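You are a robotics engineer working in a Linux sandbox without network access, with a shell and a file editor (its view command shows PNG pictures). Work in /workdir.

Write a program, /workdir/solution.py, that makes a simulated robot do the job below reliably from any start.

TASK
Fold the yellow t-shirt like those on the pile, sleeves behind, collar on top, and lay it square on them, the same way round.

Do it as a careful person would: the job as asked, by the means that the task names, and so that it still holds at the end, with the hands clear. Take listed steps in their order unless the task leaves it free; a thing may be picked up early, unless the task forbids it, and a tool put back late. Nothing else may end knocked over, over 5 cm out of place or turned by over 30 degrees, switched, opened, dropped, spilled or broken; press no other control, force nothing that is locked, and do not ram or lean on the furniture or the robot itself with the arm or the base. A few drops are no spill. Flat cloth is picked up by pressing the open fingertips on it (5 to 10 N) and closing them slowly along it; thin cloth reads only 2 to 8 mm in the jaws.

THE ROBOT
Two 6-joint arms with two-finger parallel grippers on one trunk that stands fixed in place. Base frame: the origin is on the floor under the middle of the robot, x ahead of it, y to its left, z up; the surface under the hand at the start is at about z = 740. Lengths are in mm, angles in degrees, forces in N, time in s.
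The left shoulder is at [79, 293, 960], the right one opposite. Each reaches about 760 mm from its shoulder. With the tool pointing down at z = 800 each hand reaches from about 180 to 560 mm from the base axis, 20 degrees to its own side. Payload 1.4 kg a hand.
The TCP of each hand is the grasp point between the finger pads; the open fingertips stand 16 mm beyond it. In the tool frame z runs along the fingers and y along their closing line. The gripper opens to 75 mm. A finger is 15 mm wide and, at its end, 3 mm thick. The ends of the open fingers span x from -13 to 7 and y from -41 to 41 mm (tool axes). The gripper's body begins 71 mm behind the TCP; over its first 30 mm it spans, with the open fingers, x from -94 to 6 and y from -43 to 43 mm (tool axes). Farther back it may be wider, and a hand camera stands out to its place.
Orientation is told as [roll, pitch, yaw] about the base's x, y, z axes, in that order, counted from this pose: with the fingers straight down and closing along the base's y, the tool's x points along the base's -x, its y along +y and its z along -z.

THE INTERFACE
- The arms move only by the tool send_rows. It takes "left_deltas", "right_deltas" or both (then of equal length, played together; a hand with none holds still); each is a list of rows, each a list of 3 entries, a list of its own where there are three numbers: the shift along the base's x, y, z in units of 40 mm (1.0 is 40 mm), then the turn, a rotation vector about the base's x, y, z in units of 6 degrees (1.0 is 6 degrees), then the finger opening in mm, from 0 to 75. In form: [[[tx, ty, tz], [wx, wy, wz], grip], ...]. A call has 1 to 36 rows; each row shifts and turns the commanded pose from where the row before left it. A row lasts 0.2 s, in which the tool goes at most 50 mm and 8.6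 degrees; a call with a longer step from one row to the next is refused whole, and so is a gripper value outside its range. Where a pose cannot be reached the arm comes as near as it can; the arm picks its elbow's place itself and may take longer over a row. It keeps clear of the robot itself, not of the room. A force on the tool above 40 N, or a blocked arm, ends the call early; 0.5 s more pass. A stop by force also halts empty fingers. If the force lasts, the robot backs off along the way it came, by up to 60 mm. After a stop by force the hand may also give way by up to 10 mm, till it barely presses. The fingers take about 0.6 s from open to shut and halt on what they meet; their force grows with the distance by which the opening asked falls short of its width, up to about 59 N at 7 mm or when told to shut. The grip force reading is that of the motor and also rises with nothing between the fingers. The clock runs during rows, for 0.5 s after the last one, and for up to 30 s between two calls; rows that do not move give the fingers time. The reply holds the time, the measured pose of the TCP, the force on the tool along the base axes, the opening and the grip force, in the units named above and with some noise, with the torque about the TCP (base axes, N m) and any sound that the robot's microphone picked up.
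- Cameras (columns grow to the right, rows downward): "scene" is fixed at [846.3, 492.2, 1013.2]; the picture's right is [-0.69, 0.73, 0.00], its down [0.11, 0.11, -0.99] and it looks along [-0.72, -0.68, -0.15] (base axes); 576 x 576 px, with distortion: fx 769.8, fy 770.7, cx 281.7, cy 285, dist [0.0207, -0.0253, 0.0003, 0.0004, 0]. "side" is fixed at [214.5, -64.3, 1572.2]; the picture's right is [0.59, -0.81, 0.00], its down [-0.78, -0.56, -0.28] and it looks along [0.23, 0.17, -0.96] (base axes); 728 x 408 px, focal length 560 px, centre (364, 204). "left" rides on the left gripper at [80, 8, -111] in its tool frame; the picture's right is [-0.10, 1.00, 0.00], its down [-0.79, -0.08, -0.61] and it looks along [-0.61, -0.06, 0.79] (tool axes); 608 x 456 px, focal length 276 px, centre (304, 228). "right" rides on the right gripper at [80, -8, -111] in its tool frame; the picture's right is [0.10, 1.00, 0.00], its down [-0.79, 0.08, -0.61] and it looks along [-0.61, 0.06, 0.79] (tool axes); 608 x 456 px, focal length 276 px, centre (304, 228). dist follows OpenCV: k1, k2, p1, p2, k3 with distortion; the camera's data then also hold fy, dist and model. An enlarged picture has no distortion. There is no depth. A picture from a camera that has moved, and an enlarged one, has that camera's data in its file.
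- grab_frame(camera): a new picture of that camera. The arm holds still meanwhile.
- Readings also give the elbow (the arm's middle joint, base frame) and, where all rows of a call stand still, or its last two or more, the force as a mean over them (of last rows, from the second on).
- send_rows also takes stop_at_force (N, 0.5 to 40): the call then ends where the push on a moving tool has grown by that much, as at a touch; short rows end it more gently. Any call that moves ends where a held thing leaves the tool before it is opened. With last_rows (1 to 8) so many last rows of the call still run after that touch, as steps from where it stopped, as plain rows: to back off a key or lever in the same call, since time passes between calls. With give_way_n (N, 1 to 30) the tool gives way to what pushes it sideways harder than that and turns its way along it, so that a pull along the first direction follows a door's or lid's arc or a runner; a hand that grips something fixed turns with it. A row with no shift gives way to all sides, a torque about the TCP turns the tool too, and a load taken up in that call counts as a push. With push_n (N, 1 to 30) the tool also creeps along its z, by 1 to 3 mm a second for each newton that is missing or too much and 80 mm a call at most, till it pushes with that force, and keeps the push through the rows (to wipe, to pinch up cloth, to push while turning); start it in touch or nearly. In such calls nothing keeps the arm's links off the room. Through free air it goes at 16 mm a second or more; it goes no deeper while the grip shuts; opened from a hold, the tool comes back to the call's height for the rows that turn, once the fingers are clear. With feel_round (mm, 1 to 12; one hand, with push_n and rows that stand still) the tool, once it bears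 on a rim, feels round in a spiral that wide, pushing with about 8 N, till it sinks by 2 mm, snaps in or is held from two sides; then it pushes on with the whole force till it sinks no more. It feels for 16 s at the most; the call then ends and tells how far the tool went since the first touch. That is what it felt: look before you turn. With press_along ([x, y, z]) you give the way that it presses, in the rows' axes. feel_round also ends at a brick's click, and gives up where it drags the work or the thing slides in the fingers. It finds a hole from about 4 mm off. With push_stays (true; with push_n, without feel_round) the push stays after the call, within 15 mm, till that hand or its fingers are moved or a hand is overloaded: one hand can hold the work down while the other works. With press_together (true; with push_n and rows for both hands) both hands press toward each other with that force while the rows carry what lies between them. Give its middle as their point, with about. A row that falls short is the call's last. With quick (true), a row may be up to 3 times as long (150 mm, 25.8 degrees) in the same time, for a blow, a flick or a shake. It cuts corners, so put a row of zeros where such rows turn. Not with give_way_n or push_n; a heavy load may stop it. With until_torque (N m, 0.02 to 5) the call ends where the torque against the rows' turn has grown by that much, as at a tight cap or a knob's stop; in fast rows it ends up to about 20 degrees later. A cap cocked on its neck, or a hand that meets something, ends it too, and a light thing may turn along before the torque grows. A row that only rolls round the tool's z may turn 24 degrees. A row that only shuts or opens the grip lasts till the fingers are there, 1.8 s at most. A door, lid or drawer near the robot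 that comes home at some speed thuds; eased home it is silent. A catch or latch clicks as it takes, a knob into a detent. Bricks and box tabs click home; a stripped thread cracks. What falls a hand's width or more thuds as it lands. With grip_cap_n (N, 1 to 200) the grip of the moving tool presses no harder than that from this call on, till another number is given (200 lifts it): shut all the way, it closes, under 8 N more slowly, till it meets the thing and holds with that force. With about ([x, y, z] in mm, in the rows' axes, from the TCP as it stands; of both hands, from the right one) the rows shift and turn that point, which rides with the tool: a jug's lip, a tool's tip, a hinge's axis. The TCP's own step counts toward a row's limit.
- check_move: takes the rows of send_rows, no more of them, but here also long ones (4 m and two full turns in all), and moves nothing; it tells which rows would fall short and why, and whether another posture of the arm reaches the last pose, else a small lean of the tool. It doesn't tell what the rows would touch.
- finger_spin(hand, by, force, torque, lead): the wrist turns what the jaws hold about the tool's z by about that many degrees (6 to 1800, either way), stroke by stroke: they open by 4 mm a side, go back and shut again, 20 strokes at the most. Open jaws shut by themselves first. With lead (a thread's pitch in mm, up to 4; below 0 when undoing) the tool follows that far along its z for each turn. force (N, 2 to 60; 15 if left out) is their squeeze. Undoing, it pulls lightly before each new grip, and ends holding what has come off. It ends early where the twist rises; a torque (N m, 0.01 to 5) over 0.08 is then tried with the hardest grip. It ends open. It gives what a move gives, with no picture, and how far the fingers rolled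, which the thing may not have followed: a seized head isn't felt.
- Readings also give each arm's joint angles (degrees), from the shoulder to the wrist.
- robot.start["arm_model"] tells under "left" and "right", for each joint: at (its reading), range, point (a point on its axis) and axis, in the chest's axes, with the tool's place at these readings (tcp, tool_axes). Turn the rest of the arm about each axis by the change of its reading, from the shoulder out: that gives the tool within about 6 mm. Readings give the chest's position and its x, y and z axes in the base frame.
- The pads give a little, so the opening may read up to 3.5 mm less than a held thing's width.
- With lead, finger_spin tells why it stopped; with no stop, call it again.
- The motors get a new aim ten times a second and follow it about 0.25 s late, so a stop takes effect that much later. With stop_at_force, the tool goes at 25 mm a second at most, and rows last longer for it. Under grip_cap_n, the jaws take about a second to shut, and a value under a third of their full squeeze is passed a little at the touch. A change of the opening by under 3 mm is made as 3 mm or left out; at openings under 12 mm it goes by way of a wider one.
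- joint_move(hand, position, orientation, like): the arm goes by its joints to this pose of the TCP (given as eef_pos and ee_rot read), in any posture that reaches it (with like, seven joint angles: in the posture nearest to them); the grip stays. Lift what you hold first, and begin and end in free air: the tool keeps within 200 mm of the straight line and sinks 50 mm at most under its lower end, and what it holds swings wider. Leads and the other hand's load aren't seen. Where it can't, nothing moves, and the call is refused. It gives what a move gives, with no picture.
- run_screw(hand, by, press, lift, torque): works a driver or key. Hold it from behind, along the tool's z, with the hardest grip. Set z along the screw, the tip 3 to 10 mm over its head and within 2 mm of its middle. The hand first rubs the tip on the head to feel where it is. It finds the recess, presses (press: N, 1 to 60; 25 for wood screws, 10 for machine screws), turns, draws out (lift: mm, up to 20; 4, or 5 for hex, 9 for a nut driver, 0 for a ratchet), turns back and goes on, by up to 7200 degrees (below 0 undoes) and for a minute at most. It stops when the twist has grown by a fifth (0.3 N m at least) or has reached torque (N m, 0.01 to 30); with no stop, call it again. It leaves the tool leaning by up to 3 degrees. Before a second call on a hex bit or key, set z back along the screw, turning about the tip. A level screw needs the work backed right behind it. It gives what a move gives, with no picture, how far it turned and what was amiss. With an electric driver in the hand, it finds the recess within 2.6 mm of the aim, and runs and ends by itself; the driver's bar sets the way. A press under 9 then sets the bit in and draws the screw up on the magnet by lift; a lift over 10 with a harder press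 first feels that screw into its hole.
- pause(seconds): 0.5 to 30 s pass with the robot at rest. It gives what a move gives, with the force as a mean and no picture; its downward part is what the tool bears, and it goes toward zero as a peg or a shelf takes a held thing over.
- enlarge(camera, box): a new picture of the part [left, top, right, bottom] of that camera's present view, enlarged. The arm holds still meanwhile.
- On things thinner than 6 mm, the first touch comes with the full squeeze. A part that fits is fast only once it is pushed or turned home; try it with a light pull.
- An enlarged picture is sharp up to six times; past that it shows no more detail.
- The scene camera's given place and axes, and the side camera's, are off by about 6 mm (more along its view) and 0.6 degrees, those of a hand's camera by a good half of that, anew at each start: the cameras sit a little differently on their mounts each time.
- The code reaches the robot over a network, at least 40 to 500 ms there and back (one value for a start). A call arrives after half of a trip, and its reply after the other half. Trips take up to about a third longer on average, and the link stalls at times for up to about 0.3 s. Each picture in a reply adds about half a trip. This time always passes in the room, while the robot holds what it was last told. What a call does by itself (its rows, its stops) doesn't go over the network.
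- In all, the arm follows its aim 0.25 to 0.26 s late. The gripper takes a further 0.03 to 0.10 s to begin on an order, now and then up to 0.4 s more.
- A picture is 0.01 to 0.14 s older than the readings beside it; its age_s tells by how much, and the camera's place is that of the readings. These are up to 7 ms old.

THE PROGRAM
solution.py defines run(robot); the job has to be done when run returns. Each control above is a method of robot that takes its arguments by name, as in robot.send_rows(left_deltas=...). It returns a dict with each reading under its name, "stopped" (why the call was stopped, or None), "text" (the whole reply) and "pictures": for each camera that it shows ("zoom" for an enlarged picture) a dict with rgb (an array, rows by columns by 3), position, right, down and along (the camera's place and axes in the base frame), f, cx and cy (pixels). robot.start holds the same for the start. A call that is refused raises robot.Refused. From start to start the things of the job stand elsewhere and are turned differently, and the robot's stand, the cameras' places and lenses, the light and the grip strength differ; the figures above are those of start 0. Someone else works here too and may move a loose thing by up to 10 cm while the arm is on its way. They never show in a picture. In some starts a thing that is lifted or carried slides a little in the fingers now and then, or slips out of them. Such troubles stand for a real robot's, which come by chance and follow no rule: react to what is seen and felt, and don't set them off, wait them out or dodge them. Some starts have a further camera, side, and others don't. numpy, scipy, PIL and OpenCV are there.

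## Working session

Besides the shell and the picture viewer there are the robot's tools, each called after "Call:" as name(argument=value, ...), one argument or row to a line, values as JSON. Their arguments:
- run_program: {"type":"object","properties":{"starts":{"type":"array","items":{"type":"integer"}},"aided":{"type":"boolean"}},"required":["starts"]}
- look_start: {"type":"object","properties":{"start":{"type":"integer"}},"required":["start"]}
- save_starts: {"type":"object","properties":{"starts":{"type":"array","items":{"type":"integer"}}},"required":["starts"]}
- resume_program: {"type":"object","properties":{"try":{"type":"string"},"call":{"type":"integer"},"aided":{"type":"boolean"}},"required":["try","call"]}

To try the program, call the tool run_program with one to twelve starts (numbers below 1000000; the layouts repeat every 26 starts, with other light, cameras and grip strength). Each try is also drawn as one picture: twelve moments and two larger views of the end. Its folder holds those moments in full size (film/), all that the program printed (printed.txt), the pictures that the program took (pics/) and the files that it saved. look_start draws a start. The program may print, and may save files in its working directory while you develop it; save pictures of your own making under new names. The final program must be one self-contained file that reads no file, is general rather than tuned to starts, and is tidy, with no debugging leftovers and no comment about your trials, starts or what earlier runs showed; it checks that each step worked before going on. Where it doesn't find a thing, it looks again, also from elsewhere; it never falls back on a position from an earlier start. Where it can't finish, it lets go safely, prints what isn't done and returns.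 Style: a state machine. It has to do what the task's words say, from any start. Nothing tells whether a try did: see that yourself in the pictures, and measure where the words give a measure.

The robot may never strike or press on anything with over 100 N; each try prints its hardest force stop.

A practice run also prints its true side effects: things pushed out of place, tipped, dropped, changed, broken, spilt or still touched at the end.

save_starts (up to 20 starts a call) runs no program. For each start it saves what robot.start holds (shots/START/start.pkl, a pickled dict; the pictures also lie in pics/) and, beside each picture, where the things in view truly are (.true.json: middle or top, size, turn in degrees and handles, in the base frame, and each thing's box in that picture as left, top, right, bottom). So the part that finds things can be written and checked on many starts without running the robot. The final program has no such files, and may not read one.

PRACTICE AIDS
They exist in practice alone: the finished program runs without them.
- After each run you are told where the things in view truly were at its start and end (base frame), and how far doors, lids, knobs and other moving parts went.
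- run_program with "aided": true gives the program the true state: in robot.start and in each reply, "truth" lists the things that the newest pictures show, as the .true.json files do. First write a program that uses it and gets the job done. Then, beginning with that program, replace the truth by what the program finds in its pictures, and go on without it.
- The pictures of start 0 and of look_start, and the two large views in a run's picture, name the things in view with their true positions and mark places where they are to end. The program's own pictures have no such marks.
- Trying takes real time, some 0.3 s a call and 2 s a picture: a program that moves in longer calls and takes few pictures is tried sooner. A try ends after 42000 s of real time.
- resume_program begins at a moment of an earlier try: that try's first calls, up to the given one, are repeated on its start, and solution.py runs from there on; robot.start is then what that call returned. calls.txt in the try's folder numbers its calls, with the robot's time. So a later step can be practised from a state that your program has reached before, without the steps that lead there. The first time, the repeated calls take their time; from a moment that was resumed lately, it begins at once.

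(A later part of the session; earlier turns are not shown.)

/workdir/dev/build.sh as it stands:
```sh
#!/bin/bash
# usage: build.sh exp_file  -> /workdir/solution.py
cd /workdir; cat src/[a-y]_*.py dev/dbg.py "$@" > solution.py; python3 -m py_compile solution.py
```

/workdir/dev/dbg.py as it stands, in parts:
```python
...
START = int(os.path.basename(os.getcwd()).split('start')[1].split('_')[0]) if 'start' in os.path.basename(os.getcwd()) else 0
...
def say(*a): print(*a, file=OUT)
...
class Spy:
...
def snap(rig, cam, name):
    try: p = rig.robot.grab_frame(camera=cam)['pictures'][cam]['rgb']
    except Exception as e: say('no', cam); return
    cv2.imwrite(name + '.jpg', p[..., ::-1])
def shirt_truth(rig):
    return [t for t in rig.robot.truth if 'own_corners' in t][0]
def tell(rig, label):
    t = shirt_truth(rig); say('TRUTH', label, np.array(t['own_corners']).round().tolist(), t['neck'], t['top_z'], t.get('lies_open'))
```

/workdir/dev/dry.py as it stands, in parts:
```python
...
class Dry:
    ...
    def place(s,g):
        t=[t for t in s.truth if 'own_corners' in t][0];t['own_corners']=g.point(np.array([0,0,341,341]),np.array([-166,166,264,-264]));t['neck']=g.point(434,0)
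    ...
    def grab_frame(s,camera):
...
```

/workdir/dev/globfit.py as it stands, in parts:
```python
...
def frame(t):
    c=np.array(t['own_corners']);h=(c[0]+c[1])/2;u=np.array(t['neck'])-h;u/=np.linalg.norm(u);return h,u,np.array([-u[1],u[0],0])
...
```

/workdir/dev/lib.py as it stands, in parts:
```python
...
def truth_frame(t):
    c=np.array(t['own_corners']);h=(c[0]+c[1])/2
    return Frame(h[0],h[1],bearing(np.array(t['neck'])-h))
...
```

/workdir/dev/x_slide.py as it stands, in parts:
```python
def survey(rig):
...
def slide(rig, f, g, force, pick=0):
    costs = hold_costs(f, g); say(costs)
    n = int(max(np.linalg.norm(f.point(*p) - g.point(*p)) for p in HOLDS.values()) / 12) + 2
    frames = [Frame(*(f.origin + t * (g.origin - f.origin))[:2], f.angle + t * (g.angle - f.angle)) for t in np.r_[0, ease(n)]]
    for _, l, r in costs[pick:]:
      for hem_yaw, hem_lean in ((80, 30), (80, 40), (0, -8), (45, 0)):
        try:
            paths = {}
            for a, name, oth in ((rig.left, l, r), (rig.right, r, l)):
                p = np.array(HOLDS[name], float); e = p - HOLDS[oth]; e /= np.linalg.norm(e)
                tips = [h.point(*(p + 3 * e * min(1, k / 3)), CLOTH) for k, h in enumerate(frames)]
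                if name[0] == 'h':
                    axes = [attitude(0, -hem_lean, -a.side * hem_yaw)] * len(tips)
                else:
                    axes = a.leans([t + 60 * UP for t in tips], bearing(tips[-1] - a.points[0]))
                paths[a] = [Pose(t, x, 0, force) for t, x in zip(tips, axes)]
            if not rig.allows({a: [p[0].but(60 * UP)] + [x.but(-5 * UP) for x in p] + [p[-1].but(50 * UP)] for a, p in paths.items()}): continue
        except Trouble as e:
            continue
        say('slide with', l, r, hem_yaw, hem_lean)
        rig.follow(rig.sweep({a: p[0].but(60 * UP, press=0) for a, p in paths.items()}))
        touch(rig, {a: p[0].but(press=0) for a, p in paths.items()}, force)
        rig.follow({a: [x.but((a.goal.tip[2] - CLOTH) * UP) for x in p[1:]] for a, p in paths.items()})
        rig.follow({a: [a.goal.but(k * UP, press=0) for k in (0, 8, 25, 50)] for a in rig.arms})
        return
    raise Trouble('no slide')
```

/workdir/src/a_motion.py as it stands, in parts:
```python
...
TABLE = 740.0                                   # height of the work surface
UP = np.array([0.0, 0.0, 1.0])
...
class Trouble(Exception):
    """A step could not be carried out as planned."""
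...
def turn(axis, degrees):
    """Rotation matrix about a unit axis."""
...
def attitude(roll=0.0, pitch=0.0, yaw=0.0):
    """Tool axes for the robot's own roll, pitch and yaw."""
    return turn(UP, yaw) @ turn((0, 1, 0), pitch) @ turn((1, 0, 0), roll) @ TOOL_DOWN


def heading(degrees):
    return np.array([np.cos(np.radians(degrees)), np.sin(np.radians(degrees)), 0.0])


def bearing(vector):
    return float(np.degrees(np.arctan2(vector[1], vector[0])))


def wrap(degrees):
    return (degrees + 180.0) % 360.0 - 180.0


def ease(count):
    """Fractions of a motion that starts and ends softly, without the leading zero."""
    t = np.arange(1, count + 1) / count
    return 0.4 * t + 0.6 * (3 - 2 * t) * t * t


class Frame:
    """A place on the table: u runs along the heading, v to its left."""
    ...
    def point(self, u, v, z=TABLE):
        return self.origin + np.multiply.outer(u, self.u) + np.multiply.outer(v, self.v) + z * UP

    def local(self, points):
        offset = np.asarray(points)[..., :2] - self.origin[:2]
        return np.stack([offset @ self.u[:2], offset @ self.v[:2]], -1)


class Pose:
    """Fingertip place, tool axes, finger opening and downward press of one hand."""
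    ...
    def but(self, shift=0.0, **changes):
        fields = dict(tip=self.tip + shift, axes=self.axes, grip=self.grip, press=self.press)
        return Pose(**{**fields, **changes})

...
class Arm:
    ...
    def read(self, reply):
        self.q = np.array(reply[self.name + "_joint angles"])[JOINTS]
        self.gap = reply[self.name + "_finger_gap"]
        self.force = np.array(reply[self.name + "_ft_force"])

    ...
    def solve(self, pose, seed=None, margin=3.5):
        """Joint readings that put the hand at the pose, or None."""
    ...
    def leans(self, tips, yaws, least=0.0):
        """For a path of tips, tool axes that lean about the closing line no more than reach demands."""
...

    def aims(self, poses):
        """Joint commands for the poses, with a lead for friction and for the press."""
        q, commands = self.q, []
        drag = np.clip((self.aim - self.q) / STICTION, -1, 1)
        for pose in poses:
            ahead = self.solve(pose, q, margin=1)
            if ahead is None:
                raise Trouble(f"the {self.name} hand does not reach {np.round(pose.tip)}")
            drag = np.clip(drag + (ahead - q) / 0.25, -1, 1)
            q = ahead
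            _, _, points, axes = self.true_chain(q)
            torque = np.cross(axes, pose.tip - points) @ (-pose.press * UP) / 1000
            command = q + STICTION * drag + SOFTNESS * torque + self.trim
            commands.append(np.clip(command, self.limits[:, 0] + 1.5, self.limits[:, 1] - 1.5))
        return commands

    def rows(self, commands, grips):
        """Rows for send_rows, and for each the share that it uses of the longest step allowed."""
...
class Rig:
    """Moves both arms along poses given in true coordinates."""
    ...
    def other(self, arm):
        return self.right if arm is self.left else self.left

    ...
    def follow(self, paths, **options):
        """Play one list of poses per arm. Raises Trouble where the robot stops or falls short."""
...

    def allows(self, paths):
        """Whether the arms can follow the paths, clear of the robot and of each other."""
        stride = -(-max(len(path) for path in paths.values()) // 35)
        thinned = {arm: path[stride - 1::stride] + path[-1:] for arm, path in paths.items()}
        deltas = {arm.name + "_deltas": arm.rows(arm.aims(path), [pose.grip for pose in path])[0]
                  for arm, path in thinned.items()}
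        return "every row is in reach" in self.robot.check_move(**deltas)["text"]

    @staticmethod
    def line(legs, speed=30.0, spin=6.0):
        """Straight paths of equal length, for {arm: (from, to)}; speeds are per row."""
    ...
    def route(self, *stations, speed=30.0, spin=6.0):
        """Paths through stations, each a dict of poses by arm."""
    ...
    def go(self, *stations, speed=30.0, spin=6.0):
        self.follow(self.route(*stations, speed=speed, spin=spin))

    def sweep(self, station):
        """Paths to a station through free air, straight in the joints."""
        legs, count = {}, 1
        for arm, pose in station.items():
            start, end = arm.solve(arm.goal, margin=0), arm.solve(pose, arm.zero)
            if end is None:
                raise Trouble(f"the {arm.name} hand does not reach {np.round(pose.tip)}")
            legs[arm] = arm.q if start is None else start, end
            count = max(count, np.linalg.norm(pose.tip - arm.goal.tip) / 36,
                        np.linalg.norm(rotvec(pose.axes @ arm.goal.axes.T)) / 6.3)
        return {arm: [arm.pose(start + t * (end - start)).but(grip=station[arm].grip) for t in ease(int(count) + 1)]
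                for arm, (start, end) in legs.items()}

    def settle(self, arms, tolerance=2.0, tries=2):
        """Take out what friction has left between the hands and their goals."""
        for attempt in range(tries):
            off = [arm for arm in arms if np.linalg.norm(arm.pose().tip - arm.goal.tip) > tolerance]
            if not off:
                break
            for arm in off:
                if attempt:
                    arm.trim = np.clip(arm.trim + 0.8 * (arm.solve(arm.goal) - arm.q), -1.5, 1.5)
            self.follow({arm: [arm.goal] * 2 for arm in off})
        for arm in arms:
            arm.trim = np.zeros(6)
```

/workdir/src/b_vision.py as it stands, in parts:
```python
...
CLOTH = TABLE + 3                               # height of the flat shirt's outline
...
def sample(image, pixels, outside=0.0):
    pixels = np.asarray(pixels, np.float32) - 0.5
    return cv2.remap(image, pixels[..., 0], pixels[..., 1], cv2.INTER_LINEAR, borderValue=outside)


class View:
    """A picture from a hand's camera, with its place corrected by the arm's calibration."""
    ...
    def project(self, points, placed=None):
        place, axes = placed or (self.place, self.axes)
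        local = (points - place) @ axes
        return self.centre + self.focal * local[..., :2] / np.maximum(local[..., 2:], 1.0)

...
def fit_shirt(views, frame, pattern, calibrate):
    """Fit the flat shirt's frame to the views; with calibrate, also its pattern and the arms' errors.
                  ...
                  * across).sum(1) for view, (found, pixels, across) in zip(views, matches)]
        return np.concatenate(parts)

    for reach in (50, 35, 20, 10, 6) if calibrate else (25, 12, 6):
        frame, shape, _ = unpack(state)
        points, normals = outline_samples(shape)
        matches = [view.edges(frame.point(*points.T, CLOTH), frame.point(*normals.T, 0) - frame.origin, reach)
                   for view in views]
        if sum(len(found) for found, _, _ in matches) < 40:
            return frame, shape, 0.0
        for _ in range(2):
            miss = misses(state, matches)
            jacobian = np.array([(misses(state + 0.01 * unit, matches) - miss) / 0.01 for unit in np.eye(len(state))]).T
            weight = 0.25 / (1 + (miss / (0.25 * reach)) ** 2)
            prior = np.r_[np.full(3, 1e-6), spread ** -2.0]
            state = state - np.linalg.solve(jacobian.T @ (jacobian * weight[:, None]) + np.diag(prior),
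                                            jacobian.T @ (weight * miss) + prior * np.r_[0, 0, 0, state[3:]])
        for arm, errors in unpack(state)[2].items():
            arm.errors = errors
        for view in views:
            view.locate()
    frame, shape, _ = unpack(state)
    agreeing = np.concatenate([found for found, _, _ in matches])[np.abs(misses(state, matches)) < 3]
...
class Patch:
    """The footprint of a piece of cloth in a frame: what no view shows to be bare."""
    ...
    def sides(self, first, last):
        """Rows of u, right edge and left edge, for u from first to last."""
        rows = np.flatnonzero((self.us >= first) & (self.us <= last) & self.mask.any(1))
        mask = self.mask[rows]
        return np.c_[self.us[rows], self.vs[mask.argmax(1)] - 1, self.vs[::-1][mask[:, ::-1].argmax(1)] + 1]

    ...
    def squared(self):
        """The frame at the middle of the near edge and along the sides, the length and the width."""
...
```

```bash
cd /workdir; python3 - <<'E'
s=open('src/a_motion.py').read()
s=s.replace('''    def settle(self, arms''','''    def tries(self, station):
        """Sweep to the station if the way is clear; tells whether it was."""
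        paths = self.sweep(station)
        clear = self.allows(paths)
        if clear:
            self.follow(paths)
        return clear

    def travel(self, station):
        """Bring empty hands to a station: together, or one by one with the other out of the way."""
        if self.tries(station):
            return
        for arm in self.arms:
            if not self.tries({arm: self.rest(arm)}):
                self.go({arm: arm.goal.but(40 * UP)})
                self.tries({arm: self.rest(arm)})
        for arm, pose in station.items():
            if not self.tries({arm: pose}):
                raise Trouble(f"the {arm.name} hand finds no clear way to {np.round(pose.tip)}")

    @staticmethod
    def rest(arm):
        return Pose((340, arm.side * 250, 945), attitude(), 0)

    def settle(self, arms''')
old=s[s.index("        return {arm: [arm.pose(start + t * (end - start))"):s.index("    def tries(self")]
new='''        paths = {}
        for arm, (start, end) in legs.items():
            floor = min(arm.goal.tip[2], station[arm].tip[2])
            poses = [arm.pose(start + t * (end - start)) for t in ease(int(count) + 1)]
            paths[arm] = [pose.but(max(floor - pose.tip[2], 0) * UP, grip=station[arm].grip) for pose in poses]
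        return paths

'''
s=s.replace(old,new)
s=s.replace('''        stride = -(-max(len(path) for path in paths.values()) // 35)
        thinned = {arm: path[stride - 1::stride] + path[-1:] for arm, path in paths.items()}
        deltas = {arm.name + "_deltas": arm.rows(arm.aims(path), [pose.grip for pose in path])[0]
                  for arm, path in thinned.items()}
''','''        stride = -(-max(len(path) for path in paths.values()) // 35)
        thinned = {arm: path[stride - 1::stride] + path[-1:] for arm, path in paths.items()}
        try:
            deltas = {arm.name + "_deltas": arm.rows(arm.aims(path), [pose.grip for pose in path])[0]
                      for arm, path in thinned.items()}
        except Trouble:
            return False
''')
open('src/a_motion.py','w').write(s)

s=open('src/b_vision.py').read()
s=s.replace("if sum(len(found) for found, _, _ in matches) < 40:","if sum(len(found) for found, _, _ in matches) < 20:")
s=s.replace("prior = np.r_[np.full(3, 1e-6), spread ** -2.0]","prior = np.r_[0.01, 0.01, 0.25, spread ** -2.0]")
s+='''

class Relief:
    """Heights over a part of a frame, from where the weave agrees between pictures of one hand."""
    CELL = 2.5

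    def __init__(self, views, frame, span, heights):
        self.frame = frame
        self.us, self.vs = (np.arange(low, high + 1, self.CELL) for low, high in span)
        flat = frame.point(*np.meshgrid(self.us, self.vs, indexing="ij"), 0)
        greys = {view: np.log(cv2.GaussianBlur(view.rgb[..., :2].sum(2, np.float32), (0, 0), 0.7) + 20)
                 for view in views}
        scores = np.array([self.agreement(greys, flat + z * UP) for z in heights])
        best = self.smoothed(-scores).argmin(0)
        self.height = cv2.medianBlur(np.float32(heights[best]), 5)
        self.score = np.take_along_axis(scores, best[None], 0)[0]
        self.points = flat + self.height[..., None] * UP
        cloth, bare = np.zeros((2,) + best.shape)
        for view in views:
            pixels = view.project(self.points)
            clear, yellow = sample(view.clear, pixels) > 0.99, sample(view.yellow, pixels) > 0.3
            cloth, bare = cloth + (clear & yellow), bare + (clear & ~yellow)
        self.cloth = cloth > 2 * bare

    @staticmethod
    def agreement(greys, points):
        def blur(image, sigma=2.2):
            return cv2.GaussianBlur(image, (0, 0), sigma)
        sums = {}
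        for view, grey in greys.items():
            pixels = view.project(points)
            clear = np.float32(sample(view.clear, pixels) > 0.99)
            weave = sample(grey, pixels)
            weave -= blur(weave, 1.8)
            weave *= clear / (np.sqrt(blur(weave * weave, 1.8)) + 0.004)
            sums[view.arm] = sums.get(view.arm, 0) + np.array([weave, weave ** 2, clear])
        together = sum(total ** 2 - squares for total, squares, _ in sums.values())
        pairs = sum(count ** 2 - count for _, _, count in sums.values())
        return blur(together) / np.maximum(blur(pairs), 1)

    @staticmethod
    def smoothed(costs, step=0.06, jump=0.9):
        """Costs summed along rows and columns, with a price on changes of height."""
        total = np.zeros_like(costs)
        for axis in (1, 2):
            for way in (1, -1):
                before = np.zeros_like(np.moveaxis(costs, axis, 0)[0])
                for cost, summed in zip(np.moveaxis(costs, axis, 0)[::way], np.moveaxis(total, axis, 0)[::way]):
                    before = np.minimum(before - before.min(0), jump)
                    for shift in (1, 2):
                        before[shift:] = np.minimum(before[shift:], before[:-shift] + step * shift)
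                        before[:-shift] = np.minimum(before[:-shift], before[shift:] + step * shift)
                    before = before + cost
                    summed += before
        return total
'''
open('src/b_vision.py','w').write(s)
E
cat > src/c_skills.py <<'E'


# ---------------------------------------------------------------- skills

def shoot(rig, arm):
    return View(rig, arm, rig.robot.grab_frame(camera=arm.name)["pictures"][arm.name])


def mirrored(rig, tip, yaw=0.0, pitch=0.0, middle=0.0):
    """A pose for the left hand and its mirror image for the right, fingers shut."""
    return {arm: Pose((tip[0], middle + arm.side * tip[1], tip[2]), attitude(0, pitch, arm.side * yaw), 0)
            for arm in rig.arms}


def vantage(arm, target, yaw, distance=320.0):
    """A pose whose camera has the target in the part of its picture that the fingers leave free."""
    for lean in range(0, 50, 5):
        axes = attitude(0, -lean, yaw)
        camera = target - distance * (turn(axes[:, 1], -14) @ axes[:, 2])
        pose = Pose(camera + axes @ (-83, 0, 127), axes, 0)
        if arm.solve(pose, arm.zero, margin=6) is not None:
            return pose
    raise Trouble(f"the {arm.name} camera cannot be brought over {np.round(target)}")


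def look(rig, *stations):
    views = []
    for station in stations:
        rig.travel(station)
        views += [shoot(rig, arm) for arm in station]
    return views


def touch(rig, poses, force):
    """Set the fingertips down on the poses from above and press with the force."""
    rig.go({arm: pose.but(22 * UP) for arm, pose in poses.items()})
    rig.settle(poses)
    rig.go({arm: pose.but(press=force) for arm, pose in poses.items()}, speed=8)
    for _ in range(4):
        rise = {arm: arm.pose().tip[2] - arm.goal.tip[2] for arm in poses}
        off = [arm for arm in poses if abs(rise[arm]) > 1.5]
        if not off:
            return
        rig.follow({arm: [arm.goal.but(rise[arm] * UP)] for arm in off})


def closing_line(pose, toward):
    """The direction along the jaws' closing line that points most nearly the given way."""
    return pose.axes[:, 1] * np.sign(pose.axes[:, 1] @ toward)


def shut(rig, still):
    """Shut the jaws slowly; of each hand, the finger that lies in the given direction keeps its place."""
    steps = np.arange(1, 9) / 8
    rig.follow({arm: [arm.goal.but(t * arm.goal.grip / 2 * closing_line(arm.goal, toward), grip=(1 - t) * arm.goal.grip)
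                      for t in steps] for arm, toward in still.items()})


def letting_go(pose, toward, wipe):
    """Open the jaws in a direction, wipe the pinched curl flat that way, and draw the hand back."""
    line = closing_line(pose, toward)
    path = [pose.but(k / 2 * line * (1, 1, 0) + abs(k / 2 * line[2]) * UP, grip=k, press=0) for k in (12, 18, 24)]
    level = line * (1, 1, 0) / np.linalg.norm(line[:2])
    path += [path[-1].but(t * wipe * level) for t in (0.2, 0.4, 0.6, 0.8, 1.0)]
    return path + [path[-1].but(k * (0.6 * UP - 0.5 * pose.axes[:, 2])) for k in (10, 28, 50)]
E
cat > dev/e6.py <<'E'

def strip_stations(rig, y, xs=(400, 480)):
    return [mirrored(rig, (x, 95, 935), -90, -20, y) for x in xs]

def picture(name, V, frame, span, z0, marks=()):
    R = Relief(V, frame, span, np.arange(z0 - 6, z0 + 70, 2.))
    H = cv2.applyColorMap(np.clip((R.height - z0) * 5, 0, 255).astype(np.uint8), cv2.COLORMAP_JET); H[~R.cloth] //= 4
    k = 2; big = lambda a: cv2.resize(a, None, fx=k, fy=k)
    pts = np.stack([big(np.float32(R.points[..., i])) for i in range(3)], -1); im = 0; tot = 0
    for v in V:
        px, o = v.project(pts), pts - v.place
        w = (sample(v.clear, px) > .99) * (o[..., 2] ** 2 / (o ** 2).sum(-1)) ** 14
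        im = im + w[..., None] * sample(v.rgb, px); tot = tot + w
    im = np.ascontiguousarray((im / np.maximum(tot, 1e-30)[..., None]).astype(np.uint8)[..., ::-1]); H = big(H)
    for m in marks:
        p = (frame.local(m) - (R.us[0], R.vs[0]))[:, ::-1] / R.CELL * k
        for a in (im, H): cv2.polylines(a, [p.astype(np.int32)], True, (255, 255, 255), 1)
    cv2.imwrite(name + '.jpg', np.concatenate([im[::-1, ::-1], H[::-1, ::-1]], 1))
    h = R.height[R.cloth] - z0
    if len(h): say('RELIEF', name, np.percentile(h, [50, 80, 95, 99]))
    return R

def keep(name, V):
    pickle.dump([(v.arm.name, v.q, v.arm.errors, v.rgb, v.focal, v.centre, v.mount_place, v.mount_axes, v.clear.astype(np.uint8)) for v in V], open('v_%s.pkl' % name, 'wb'))

def overview(rig, name, f, L=450, xs=(400, 480)):
    V = look(rig, *strip_stations(rig, f.point(L / 2, 0)[1], xs))
    picture(name, V, f, ((-25, L + 20), (-135, 135)), 740, [f.point(np.array([0, 0, L, L]), np.array([-94, 94, 94, -94]))]); tell(rig, name); keep(name, V)
    return V

def edge_pose(arm, outer, inward, width, tilt, least):
    d = heading(inward); yaw = wrap(2 * (inward - 90)) / 2; tip = outer + d * width / 2
    axes = arm.leans([tip - 8 * UP, tip + 30 * UP] * 2, yaw, least)[1]
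    return Pose(tip, turn(np.cross(UP, d), -tilt) @ axes, width), yaw, np.degrees(np.arcsin(axes[:, 2] @ heading(yaw)))

def side_fold(rig, f, shape, s, F, P, tag):
    sl, hm = (rig.left, rig.right) if s > 0 else (rig.right, rig.left)
    spec = {hm: P['hem'], sl: P['sl']}; inner, z0, start = {}, {}, {}
    for a, (outer, ang, g, yend) in spec.items():
        least = -6 if a is hm else 0
        pose, yaw, lean = edge_pose(a, f.point(outer[0], s * outer[1], CLOTH), f.angle + s * ang, g, 0, least)
        hover = Pose(pose.tip + 55 * UP, a.leans([pose.tip + 55 * UP], yaw)[0], 0)
        if a is hm:
            rig.travel({hm: hover, sl: Pose((400, s * 330, 900), attitude(), 0)})
        else:
            aside = rig.line({hm: (hm.goal, hm.goal.but(3 * UP, press=0, axes=turn(f.u, s * 25) @ hm.goal.axes))})
            rig.follow({**aside, **rig.sweep({sl: hover})})
        lf, _, sh = fit_shirt([shoot(rig, a)], f, shape, False)
        d = lf.point(outer[0], s * outer[1]) - f.point(outer[0], s * outer[1]); say('hover', a.name, round(sh, 2), d)
        if sh < 0.08: lf = f
        for attempt in range(3):
            o = np.array(outer) + 9 * attempt * heading(ang)[:2]; inner[a] = o + heading(ang)[:2] * g
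            pose, yaw, lean = edge_pose(a, lf.point(o[0], s * o[1], CLOTH), f.angle + s * ang, g, P['tilt'] * (attempt == 0), least)
            touch(rig, {a: pose}, P['N']); shut(rig, {a: heading(f.angle + s * ang)})
            say('PINCH', tag, a is hm and 'hem' or 'sleeve', attempt, a.gap)
            if a.gap > 0.6: break
            rig.follow({a: [a.goal.but(k * UP, grip=g, press=0) for k in (3, 6, 15, 22)]})
        z0[a] = a.goal.tip[2]; start[a] = (ang + 90, lean)
    paths = {}; n = 16; T = ease(n); w = np.pi * T
    for a, (u, v) in inner.items():
        d = v - F; yaws = f.angle + s * (start[a][0] + T * (spec[a][3] - start[a][0])); zend = P['zend'] + (6 if a is sl and tag == 'd' else 0)
        tips = [f.point(u, s * (F + d * np.cos(x) + P['slack'] * t - P['lead'] * d * np.sin(x)), z0[a] + (P['h'] * d + 8) * np.sin(x) + zend * t) for t, x in zip(T, w)]
        if a is hm: axes = [turn(f.u, s * (25 + t * (P['roll'] - 25))) @ attitude(0, -start[a][1] * (1 - t), y) for t, y in zip(T, yaws)]
        else: axes = a.leans(tips, yaws, start[a][1])
        paths[a] = [Pose(t, x, 0) for t, x in zip(tips, axes)]
    say('fold allowed', rig.allows(paths))
    rig.follow(paths); say('GAPS', hm.gap, sl.gap)
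    rig.follow({a: letting_go(a.goal, -s * f.v, P['hwipe'] if a is hm else P['swipe']) for a in paths})

def pat(rig, arm, points, force, grip=0):
    for p in points:
        yaw = bearing(p - arm.points[0]); pose = Pose(p, arm.leans([p + 30 * UP], yaw)[0], grip)
        if np.linalg.norm(arm.goal.tip - p) > 120: rig.travel({arm: pose.but(45 * UP), rig.other(arm): rig.rest(rig.other(arm))})
        rig.follow(rig.route({arm: pose.but(35 * UP)}, {arm: pose.but(press=force)}, {arm: pose.but(0.01, press=force)}, {arm: pose.but(0.02, press=force)}, {arm: pose.but(38 * UP)}, speed=16))

def half_fold(rig, f, width, P):
    g = P['hg']; v = width / 2 - P['hin']; lean = 27; roll = P['hroll']
    def axes(a, roll): return turn(f.v, -roll) @ attitude(0, -lean, f.angle - a.side * 90)
    for roll in range(roll, -1, -5):
        c = turn(f.v, -roll) @ f.u
        poses = {a: Pose(f.point(-6, a.side * v, TABLE + 2) + c * g / 2, axes(a, roll + 2), g) for a in rig.arms}
        if rig.allows({a: [p.but(50 * UP), p.but(-4 * UP, press=6), p.but(-c * g / 2 - 4 * UP, press=6)] for a, p in poses.items()}): break
    say('half roll', roll)
    rig.travel({a: p.but(50 * UP) for a, p in poses.items()})
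    if roll > 10:
        touch(rig, poses, 3); rig.go({a: a.goal.but(f.u * 18) for a in poses}, speed=6); shut(rig, {a: -f.u for a in poses})
    else:
        touch(rig, poses, 7); shut(rig, {a: f.u for a in poses})
    say('PINCH half', rig.left.gap, rig.right.gap); z0 = np.mean([a.goal.tip[2] for a in poses])
    def station(u, z, roll, dv=0):
        return {a: Pose(f.point(u, a.side * (v + 2) + dv, z), axes(a, roll), 0) for a in rig.arms}
    H = P['H']; u0 = 250 - f.origin[0]
    rig.go(station(15, 800, roll / 2), station(u0, 743 + H, 0), speed=22)
    h0 = H - 45; u1 = u0 + 100
    rig.go(station(u1, 743 + h0, -10), speed=22)
    V = [shoot(rig, a) for a in rig.arms]; keep('f2', V); tell(rig, 'lifted'); snap(rig, 'scene', 'f2')
    neck = f.local(np.array(shirt_truth(rig)['neck']))
    if type(rig.robot.r).__name__ == 'Dry': neck = np.array([258, 0])
    end = neck[0] + P['over'] - (0 if roll <= 10 else -10); path = {a: [] for a in rig.arms}; ze = z0 + P['hz']
    for t in ease(12):
        u = u1 + (end - u1) * np.sin(t * np.pi / 2) ** 1.15; z = ze + (743 + h0 - ze) * max(0, np.cos(t * np.pi / 2)) ** 1.15
        for a, p in station(u, z, -10 + t * (10 + max(0, (end + f.origin[0] - 500) / 3.5)), neck[1] * t).items(): path[a].append(p)
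    say('half allowed', rig.allows(path))
    rig.follow(path); snap(rig, 'right', 'f3'); say('GAPS', rig.left.gap, rig.right.gap)
    rig.follow({a: letting_go(a.goal, f.u, P['fwipe']) for a in rig.arms})
    return Frame(*f.point(neck[0] + 16 - 229, neck[1])[:2], f.angle)

def pile_views(rig, c, z):
    R = rig.right; b = bearing(c - R.points[0]); c = np.r_[c[:2], z]; side = heading(b + 90)
    return look(rig, *[{R: vantage(R, c + k * side + j * heading(b), b + y, 300), **({rig.left: rig.rest(rig.left)} if k == -60 else {})} for k, j, y in ((-60, 20, 15), (0, -20, 0), (0, 50, 0), (60, 20, -15))])

def transfer(rig, p, q, P):
    R = rig.right; g = P['sg']; h = q.angle
    for lean in range(P['slean'], 0, -5):
        axes = turn(UP, p.angle) @ attitude(-lean, 0, 90); c = np.cos(np.radians(lean)) * p.u + np.sin(np.radians(lean)) * UP
        pose = Pose(p.point(-12, 0, TABLE + 3 * np.sin(np.radians(lean))) + c * g / 2, axes, g)
        if rig.allows({R: [pose.but(60 * UP), pose.but(-5 * UP, press=4), pose.but(-c * g / 2 - 5 * UP, press=4)]}): break
    say('scoop lean', lean)
    rig.travel({R: pose.but(50 * UP), rig.left: Pose((330, 260, 900), attitude(0, 0, -60), 0)})
    touch(rig, {R: pose}, 3)
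    rig.go({R: R.goal.but(p.u * (12 + P['under']))}, speed=6)
    snap(rig, 'right', 'h0')
    shut(rig, {R: -p.u}); say('PINCH scoop', R.gap)
    snap(rig, 'right', 'h1')
    top = p.point(90, -40, 985)
    def pose_at(tip, h, lean, spin):
        return Pose(tip, turn(UP, h) @ turn((0, 1, 0), -lean) @ attitude(0, 0, spin), 0)
    rig.go({R: pose_at(p.point(35, 0, 840), p.angle, lean * .7, 90)}, {R: pose_at(top, p.angle, 15, 90)}, speed=22)
    snap(rig, 'scene', 'h2s')
    far = q.point(229 + P['beyond'], 0, P['zfar']); need = 10
    while R.solve(pose_at(far, h, need, -90), R.zero, 6) is None and need < 75: need += 5
    high = np.r_[far[:2], 1035]; need2 = need
    while R.solve(pose_at(high, h, need2, -90), R.zero, 6) is None and need2 < 80: need2 += 5
    say('need lean', need, need2)
    path = []
    for t in ease(30):
        b = np.clip(t * 1.4 - .4, 0, 1); tip = top + b * (high - top); tip[2] = top[2] + (high[2] - top[2]) * min(1, t * 2.2)
        l = 15 + 12 * min(1, t * 2.2) + b * (need2 - 27)
        while R.solve(pose_at(tip, p.angle + t * (h - p.angle), l, 90 - 180 * t), R.zero, 4) is None and l < 80: l += 3
        path.append(pose_at(tip, p.angle + t * (h - p.angle), l, 90 - 180 * t))
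    rig.follow({R: path}); snap(rig, 'right', 'h3')
    rig.go({R: pose_at(far, h, need, -90)}, speed=15)
    end = q.point(P['endu'], 0, 802 + 10)
    for llean in range(P['llean'], -20, -5):
        path = []
        for t in ease(16):
            tip = far + t * (end - far); tip[2] = end[2] + (far[2] - end[2]) * (1 - t) ** P['pow']
            path.append(pose_at(tip, h, need + t * (llean - need), -90))
        if rig.allows({R: path + [path[-1].but(-45 * path[-1].axes[:, 2] + 14 * UP)]}): break
    say('lay lean', llean)
    rig.follow({R: path}); snap(rig, 'right', 'h4'); say('GAPS', R.gap)
    c = closing_line(R.goal, q.u + UP); back = -q.u * .8 + .25 * UP
    rig.follow({R: [R.goal.but(c * k / 2, grip=k) for k in (14, 22, 30)] + [R.goal.but(c * 15 + back * k, grip=30) for k in (8, 18, 30, 42)]})
    rig.go({R: R.goal.but(60 * UP)})

def variant():
    k = START // 26 % 12
    P = dict(F=97, N=6, slack=22, lead=0.15, h=0.8, hem=((4, 171), -60, 34, -10), sl=((301, 239), -58, 32, -30), roll=45, tilt=2.5, zend=8, hwipe=0, swipe=40,
             hg=34, hin=35, hroll=0, H=235, over=-25, hz=24, fwipe=30, sg=50, slean=45, under=20, beyond=25, zfar=975, endu=15, pow=1.0, llean=50, pat=0)
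    P.update([{}, dict(swipe=0, pat=8, fwipe=0), dict(roll=25, hwipe=30, under=32), dict(tilt=5, hroll=35, zend=4), dict(tilt=0, zend=4, hin=25, zfar=1000, beyond=5), dict(sl=((298, 230), -58, 28, -30), hroll=35, hg=40, pat=8),
              dict(roll=25, hwipe=30, zend=4, sl=((320, 252), -58, 32, -30), hin=45), dict(swipe=60, roll=60, hwipe=20, hroll=25, under=32, pow=1.5)][k % 8])
    return P

def run(robot):
    rig = Rig(Spy(robot)); P = variant(); say(P); dry = type(robot).__name__ == 'Dry'
    try:
        f, shape, V = survey(rig); keep('survey', V)
        q = None; pile = [t for t in rig.robot.start['truth'] + rig.robot.truth if 'folded' in t['name']]; pile = max(pile, key=lambda t: t['centre'][2])
        h = pile['yaw'] + 90; c = np.array(pile['centre']); q = Frame(*(c - 114.5 * heading(h))[:2], h); say('PILE', pile)
        qbox = [q.point(np.array([0, 0, 229, 229]), np.array([-94, 94, 94, -94]))]
        V = pile_views(rig, c, 802); keep('pile', V); picture('pile', V, q, ((-40, 270), (-135, 135)), 770, qbox)
        g = Frame(265, 12, 0 if c[1] < -350 else 7)
        slide(rig, f, g, 4)
        if dry: robot.place(g)
        V = look(rig, *strip_stations(rig, 12)); keep('a', V)
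        f, _, sh = fit_shirt(V, g, shape, False); t = truth_frame(shirt_truth(rig))
        say('after slide', sh, f.origin, f.angle, 'truth', t.origin, t.angle)
        side_fold(rig, f, shape, -1, P['F'], P, 'b')
        V = overview(rig, 'c_one', f)
        f2, _, sh = fit_shirt(V, f, shape, False); say('after first', sh, f.local(f2.origin), f2.angle - f.angle); f = f2
        say('fold v', Patch(V, f, (200, 0)).sides(10, 420)[::25, 1])
        side_fold(rig, f, shape, 1, P['F'], P, 'd')
        V = overview(rig, 'e_two', f)
        if P['pat']:
            pat(rig, rig.right, [f.point(u, v, 750) for u, v in ((20, -35), (20, -88), (80, -88), (140, -88), (200, -88), (260, -88), (320, -88), (380, -88), (330, -20), (300, -20), (270, -20), (270, 10), (300, 10), (330, 10))], P['pat'])
            V = overview(rig, 'e_pat', f)
        pa = Patch(V, f, (200, 0)); say('sides', pa.sides(10, 420)[::25, 1:].T.tolist())
        f, L, W = pa.squared(); say('strip', f.origin, f.angle, L, W)
        if dry: W = 190; f = g
        p = half_fold(rig, f, W, P)
        V = overview(rig, 'g_half', p, 229, (380, 450))
        if not dry: p, L, W = Patch(V, p, (110, 0)).squared(); say('package', p.origin, p.angle, L, W)
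        transfer(rig, p, q, P)
        V = pile_views(rig, c, 825); keep('i', V); picture('i_laid', V, q, ((-40, 270), (-135, 135)), 802, qbox); tell(rig, 'laid')
    except Exception as e:
        import traceback; say(traceback.format_exc()); print('TROUBLE', str(e)[:150])
E
sed -i 's/rig.follow(rig.sweep({a: p\[0\].but(60 \* UP, press=0) for a, p in paths.items()}))/rig.travel({a: p[0].but(60 * UP, press=0) for a, p in paths.items()})/' dev/x_slide.py
dev/build.sh dev/x_slide.py dev/e6.py; for n in 1 28 71 87; do python3 dev/dry.py $n; grep -v '  #' /tmp/dry/000_start$n/out.txt | grep -E 'lean|Error|Trouble|line ' | cut -c1-200; done
```

```text
dry 1 sim 145 s, real 5 s
{'F': 97, 'N': 6, 'slack': 22, 'lead': 0.15, 'h': 0.8, 'hem': ((4, 171), -60, 34, -10), 'sl': ((301, 239), -58, 32, -30), 'roll': 45, 'tilt': 2.5, 'zend': 8, 'hwipe': 0, 'swipe': 40, 'hg': 34, 'hin': 
scoop lean 45
need lean 10 15
lay lean 30
TROUBLE max() iterable argument is empty
dry 28 sim 10 s, real 2 s
{'F': 97, 'N': 6, 'slack': 22, 'lead': 0.15, 'h': 0.8, 'hem': ((4, 171), -60, 34, -10), 'sl': ((301, 239), -58, 32, -30), 'roll': 45, 'tilt': 2.5, 'zend': 8, 'hwipe': 0, 'swipe': 0, 'hg': 34, 'hin': 3
  File "/workdir/solution.py", line 982, in run
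ValueError: max() iterable argument is empty
dry 71 sim 147 s, real 6 s
{'F': 97, 'N': 6, 'slack': 22, 'lead': 0.15, 'h': 0.8, 'hem': ((4, 171), -60, 34, -10), 'sl': ((301, 239), -58, 32, -30), 'roll': 25, 'tilt': 2.5, 'zend': 8, 'hwipe': 30, 'swipe': 40, 'hg': 34, 'hin':
scoop lean 45
need lean 55 60
lay lean 50
TROUBLE the right hand does not reach [555.0 -15.0 757.0]
dry 87 sim 106 s, real 5 s
{'F': 97, 'N': 6, 'slack': 22, 'lead': 0.15, 'h': 0.8, 'hem': ((4, 171), -60, 34, -10), 'sl': ((301, 239), -58, 32, -30), 'roll': 45, 'tilt': 5, 'zend': 4, 'hwipe': 0, 'swipe': 40, 'hg': 34, 'hin': 35
  File "/workdir/solution.py", line 1004, in run
  File "/workdir/solution.py", line 919, in half_fold
  File "/workdir/solution.py", line 242, in follow
  File "/workdir/solution.py", line 228, in plan
  File "/workdir/solution.py", line 187, in aims
    raise Trouble(f"the {self.name} hand does not reach {np.round(pose.tip)}")
Trouble: the right hand does not reach [555.0 -15.0 757.0]
```

```bash
cd /workdir; python3 - <<'E'
s=open('src/a_motion.py').read()
s=s.replace('''    def aims(self, poses):''','''    def within_reach(self, path):
        """The path with the tool tipped away from the shoulder, or toward it, as far as reach demands."""
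        def tipped(pose, degrees):
            return pose.but(axes=turn(heading(bearing(pose.tip - self.points[0]) + 90), -degrees) @ pose.axes)
        needs, q = [], self.q
        for pose in path:
            last = needs[-1] if needs else 0
            for degrees in sorted(range(-40, 70, 2), key=lambda d: abs(d - np.sign(last) * max(abs(last) - 4, 0))):
                found = self.solve(tipped(pose, degrees), q, margin=5)
                if found is not None:
                    break
            else:
                raise Trouble(f"the {self.name} hand does not reach {np.round(pose.tip)}")
            q = found
            needs.append(degrees)
        slope = 2.5 * np.abs(np.subtract.outer(np.arange(len(path)), np.arange(len(path))))
        needs = np.maximum(needs - slope, 0).max(1) + np.minimum(needs + slope, 0).min(1)
        return [tipped(pose, degrees) for pose, degrees in zip(path, needs)]

    def aims(self, poses):''')
s=s.replace('''    def allows(self, paths):''','''    def carry(self, paths):
        """Follow paths on which the tools may tip as reach demands."""
        self.follow({arm: arm.within_reach(path) for arm, path in paths.items()})

    def allows(self, paths):''')
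open('src/a_motion.py','w').write(s)
s=open('dev/e6.py').read()
s=s.replace("rig.follow({a: letting_go(","rig.carry({a: letting_go(")
s=s.replace("-10 + t * (10 + max(0, (end + f.origin[0] - 500) / 3.5))","-10 + t * 10")
s=s.replace("    say('half allowed', rig.allows(path))\n","    path = {a: a.within_reach(x) for a, x in path.items()}; say('half allowed', rig.allows(path))\n")
s=s.replace("pile = [t for t in rig.robot.start['truth'] + rig.robot.truth if 'folded' in t['name']]; pile","pile = [t for r in [rig.robot.start] + [x[2] for x in rig.robot.log] for t in r.get('truth') or [] if 'folded' in t['name']][::-1]; pile")
s=s.replace("""        l = 15 + 12 * min(1, t * 2.2) + b * (need2 - 27)
        while R.solve(pose_at(tip, p.angle + t * (h - p.angle), l, 90 - 180 * t), R.zero, 4) is None and l < 80: l += 3
""","""        l = 15 + b * (need2 - 15)
""").replace("rig.follow({R: path}); snap(rig, 'right', 'h3')","rig.carry({R: path}); snap(rig, 'right', 'h3')")
s=s.replace("rig.go({R: pose_at(p.point(35, 0, 840), p.angle, lean * .7, 90)}, {R: pose_at(top, p.angle, 15, 90)}, speed=22)","rig.carry(rig.route({R: pose_at(p.point(35, 0, 840), p.angle, lean * .7, 90)}, {R: pose_at(top, p.angle, 15, 90)}, speed=22))")
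open('dev/e6.py','w').write(s)
E
dev/build.sh dev/x_slide.py dev/e6.py; for n in 625 654 681 711 737 764 793 821 ; do python3 dev/dry.py $n; echo $((n%26)) $((n/26%12%8)); grep -v '  #' /tmp/dry/000_start$n/out.txt | grep -E 'lean [0-9]|Error|Trouble|line ' | cut -c1-200 | tr '\n' ';'; done
```

```text
dry 625 sim 145 s, real 6 s
1 0
scoop lean 45;need lean 10 15;lay lean 30;dry 654 sim 195 s, real 7 s
4 1
scoop lean 45;need lean 20 30;lay lean 45;dry 681 sim 146 s, real 7 s
5 2
scoop lean 45;need lean 10 20;lay lean 30;dry 711 sim 150 s, real 7 s
9 3
scoop lean 45;need lean 15 20;lay lean 35;dry 737 sim 147 s, real 6 s
9 4
scoop lean 45;need lean 15 20;lay lean 35;dry 764 sim 197 s, real 8 s
10 5
scoop lean 45;need lean 15 25;lay lean 50;dry 793 sim 144 s, real 6 s
13 6
scoop lean 45;need lean 10 20;lay lean 50;dry 821 sim 149 s, real 6 s
15 7
scoop lean 45;need lean 20 25;lay lean 50;
```

Call:
run_program(
  starts=[625,654,681,711,738,764,793,821],
  aided=true,
)

```text
start 625: the program ran to its end; ended at 91 s after 86 calls; force stops 0; side effects: wj tee is still touched; picture: runs/014_start625/film.png
truly, at the start (base frame, mm): yellow t-shirt middle [446.0, 55.0, 742.0], its own corners (two of the hem, then the upper outer ends) [[226.0, -126.0, 742.0], [204.0, 206.0, 742.0], [544.0, 315.0, 743.0], [577.0, -189.0, 743.0]], the middle of its top edge [648.0, 69.0, 742.0], 100% lying open; folded yellow t-shirt middle [297.0, -369.0, 792.0], turned -99.0 degrees; folded yellow t-shirt middle [299.0, -382.0, 771.0], turned -98.0 degrees; folded yellow t-shirt middle [305.0, -378.0, 750.0], turned -101.0 degrees
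truly, at the end (base frame, mm): yellow t-shirt middle [488.0, 43.0, 744.0], its own corners (two of the hem, then the upper outer ends) [[274.0, -36.0, 753.0], [255.0, 161.0, 741.0], [599.0, 262.0, 742.0], [568.0, 95.0, 754.0]], the middle of its top edge [690.0, 15.0, 742.0], 76% lying open
TROUBLE right hand out of reach, approached as far as the arm can: row 2 (row 2: the arm would meet the robot's body; short by 3.0 mm and 0.0 degrees)

start 654: the program ran to its end; ended at 94 s after 84 calls; force stops 0; side effects: none; picture: runs/014_start654/film.png
truly, at the start (base frame, mm): yellow t-shirt middle [430.0, 33.0, 742.0], its own corners (two of the hem, then the upper outer ends) [[202.0, -138.0, 742.0], [195.0, 195.0, 742.0], [540.0, 288.0, 743.0], [550.0, -217.0, 743.0]], the middle of its top edge [633.0, 37.0, 742.0], 100% lying open; folded yellow t-shirt middle [444.0, -409.0, 792.0], turned -104.0 degrees; folded yellow t-shirt middle [445.0, -422.0, 771.0], turned -103.0 degrees; folded yellow t-shirt middle [451.0, -415.0, 750.0], turned -106.0 degrees
truly, at the end (base frame, mm): yellow t-shirt middle [500.0, 37.0, 744.0], its own corners (two of the hem, then the upper outer ends) [[283.0, -21.0, 755.0], [274.0, 180.0, 742.0], [625.0, 254.0, 742.0], [610.0, 41.0, 767.0]], the middle of its top edge [697.0, -1.0, 742.0], 79% lying open; sealed bead pot middle [760.0, 500.0, 779.0], turned 90.0 degrees
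TROUBLE right hand out of reach, approached as far as the arm can: row 2 (row 2: the arm would meet the robot's body; short by 15.0 mm and 1.0 degrees)

start 681: the program ran to its end; ended at 79 s after 84 calls; force stops 0; side effects: none; picture: runs/014_start681/film.png
truly, at the start (base frame, mm): yellow t-shirt middle [464.0, 90.0, 742.0], its own corners (two of the hem, then the upper outer ends) [[223.0, -62.0, 742.0], [243.0, 270.0, 742.0], [594.0, 335.0, 743.0], [563.0, -169.0, 743.0]], the middle of its top edge [666.0, 78.0, 742.0], 100% lying open; folded yellow t-shirt middle [368.0, -347.0, 792.0], turned -96.0 degrees; folded yellow t-shirt middle [370.0, -358.0, 771.0], turned -95.0 degrees; folded yellow t-shirt middle [376.0, -354.0, 750.0], turned -98.0 degrees
truly, at the end (base frame, mm): yellow t-shirt middle [469.0, 76.0, 745.0], its own corners (two of the hem, then the upper outer ends) [[280.0, -56.0, 755.0], [221.0, 154.0, 742.0], [539.0, 309.0, 742.0], [554.0, 134.0, 763.0]], the middle of its top edge [667.0, 91.0, 742.0], 75% lying open; sealed bead pot middle [760.0, 500.0, 779.0], turned 90.0 degrees
TROUBLE right hand out of reach, approached as far as the arm can: row 2 (row 2: the arm would meet the robot's body; short by 12.0 mm and 1.0 degrees)

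start 711: the program ran to its end; ended at 47 s after 58 calls; force stops 0; side effects: none; picture: runs/014_start711/film.png
truly, at the start (base frame, mm): yellow t-shirt middle [453.0, 81.0, 742.0], its own corners (two of the hem, then the upper outer ends) [[289.0, -152.0, 742.0], [179.0, 163.0, 742.0], [479.0, 357.0, 743.0], [644.0, -120.0, 743.0]], the middle of its top edge [644.0, 148.0, 742.0], 100% lying open; folded yellow t-shirt middle [415.0, -348.0, 792.0], turned -107.0 degrees; folded yellow t-shirt middle [415.0, -359.0, 771.0], turned -106.0 degrees; folded yellow t-shirt middle [422.0, -353.0, 750.0], turned -108.0 degrees
truly, at the end (base frame, mm): yellow t-shirt middle [489.0, 32.0, 742.0], its own corners (two of the hem, then the upper outer ends) [[281.0, -161.0, 742.0], [238.0, 166.0, 742.0], [570.0, 296.0, 742.0], [635.0, -203.0, 742.0]], the middle of its top edge [690.0, 57.0, 742.0], 100% lying open; folded yellow t-shirt middle [415.0, -348.0, 792.0], turned -107.0 degrees; folded yellow t-shirt middle [415.0, -359.0, 771.0], turned -106.0 degrees; folded yellow t-shirt middle [422.0, -353.0, 750.0], turned -108.0 degrees; sealed bead pot middle [760.0, -510.0, 779.0], turned 90.0 degrees
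TROUBLE left hand out of reach, approached as far as the arm can: row 2 (row 2: the arm would meet the robot's body; short by 14.0 mm and 1.0 degrees)

start 738: the program ran to its end; ended at 83 s after 83 calls; force stops 0; side effects: wj tee is still touched; picture: runs/014_start738/film.png
truly, at the start (base frame, mm): yellow t-shirt middle [490.0, 60.0, 742.0], its own corners (two of the hem, then the upper outer ends) [[323.0, -171.0, 742.0], [217.0, 145.0, 742.0], [519.0, 336.0, 743.0], [678.0, -143.0, 743.0]], the middle of its top edge [682.0, 124.0, 742.0], 100% lying open; folded yellow t-shirt middle [399.0, -399.0, 792.0], turned -95.0 degrees; folded yellow t-shirt middle [402.0, -410.0, 771.0], turned -94.0 degrees; folded yellow t-shirt middle [408.0, -406.0, 750.0], turned -97.0 degrees
truly, at the end (base frame, mm): yellow t-shirt middle [482.0, 37.0, 744.0], its own corners (two of the hem, then the upper outer ends) [[265.0, -46.0, 757.0], [247.0, 159.0, 741.0], [591.0, 260.0, 742.0], [574.0, 73.0, 754.0]], the middle of its top edge [685.0, 13.0, 742.0], 79% lying open
TROUBLE right hand out of reach, approached as far as the arm can: row 3 (row 3: the arm would meet the robot's body; short by 11.0 mm and 1.0 degrees)

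start 764: the program ran to its end; ended at 93 s after 82 calls; force stops 0; side effects: wj tee is still touched; picture: runs/014_start764/film.png
truly, at the start (base frame, mm): yellow t-shirt middle [490.0, 60.0, 742.0], its own corners (two of the hem, then the upper outer ends) [[323.0, -171.0, 742.0], [217.0, 145.0, 742.0], [519.0, 336.0, 743.0], [678.0, -143.0, 743.0]], the middle of its top edge [682.0, 124.0, 742.0], 100% lying open; folded yellow t-shirt middle [399.0, -399.0, 792.0], turned -95.0 degrees; folded yellow t-shirt middle [402.0, -410.0, 771.0], turned -94.0 degrees; folded yellow t-shirt middle [408.0, -406.0, 750.0], turned -97.0 degrees
truly, at the end (base frame, mm): yellow t-shirt middle [483.0, 34.0, 744.0], its own corners (two of the hem, then the upper outer ends) [[274.0, -69.0, 756.0], [249.0, 158.0, 740.0], [595.0, 253.0, 742.0], [583.0, 80.0, 754.0]], the middle of its top edge [684.0, 5.0, 742.0], 77% lying open
TROUBLE right hand out of reach, approached as far as the arm can: row 2 (row 2: the arm would meet the robot's body; short by 4.0 mm and 0.0 degrees)

start 793: the program ran to its end; ended at 85 s after 83 calls; force stops 0; side effects: none; picture: runs/014_start793/film.png
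truly, at the start (base frame, mm): yellow t-shirt middle [487.0, 62.0, 742.0], its own corners (two of the hem, then the upper outer ends) [[233.0, -67.0, 742.0], [284.0, 262.0, 742.0], [640.0, 294.0, 743.0], [561.0, -205.0, 743.0]], the middle of its top edge [687.0, 31.0, 742.0], 100% lying open; folded yellow t-shirt middle [371.0, -384.0, 792.0], turned -90.0 degrees; folded yellow t-shirt middle [377.0, -390.0, 771.0], turned -88.0 degrees; folded yellow t-shirt middle [380.0, -386.0, 750.0], turned -91.0 degrees
truly, at the end (base frame, mm): yellow t-shirt middle [489.0, 57.0, 744.0], its own corners (two of the hem, then the upper outer ends) [[283.0, -50.0, 750.0], [254.0, 173.0, 742.0], [597.0, 277.0, 742.0], [593.0, 84.0, 762.0]], the middle of its top edge [683.0, 44.0, 742.0], 77% lying open
TROUBLE right hand out of reach, approached as far as the arm can: row 1 (row 1: the arm would meet the robot's body; short by 7.0 mm and 1.0 degrees)

start 821: the program ran to its end; ended at 47 s after 58 calls; force stops 0; side effects: none; picture: runs/014_start821/film.png
truly, at the start (base frame, mm): yellow t-shirt middle [441.0, -20.0, 742.0], its own corners (two of the hem, then the upper outer ends) [[193.0, -161.0, 742.0], [228.0, 170.0, 742.0], [581.0, 219.0, 743.0], [529.0, -283.0, 743.0]], the middle of its top edge [643.0, -41.0, 742.0], 100% lying open; folded yellow t-shirt middle [388.0, -470.0, 792.0], turned -91.0 degrees; folded yellow t-shirt middle [393.0, -477.0, 771.0], turned -90.0 degrees; folded yellow t-shirt middle [397.0, -473.0, 750.0], turned -92.0 degrees
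truly, at the end (base frame, mm): yellow t-shirt middle [509.0, -1.0, 742.0], its own corners (two of the hem, then the upper outer ends) [[286.0, -179.0, 742.0], [269.0, 154.0, 742.0], [609.0, 256.0, 742.0], [635.0, -246.0, 741.0]], the middle of its top edge [710.0, 10.0, 742.0], 100% lying open; folded yellow t-shirt middle [388.0, -470.0, 792.0], turned -91.0 degrees; folded yellow t-shirt middle [393.0, -477.0, 771.0], turned -90.0 degrees; folded yellow t-shirt middle [397.0, -473.0, 750.0], turned -92.0 degrees
TROUBLE left hand out of reach, approached as far as the arm can: row 1 (row 1: the arm would meet the robot's body; short by 5.0 mm and 0.0 degrees)
```

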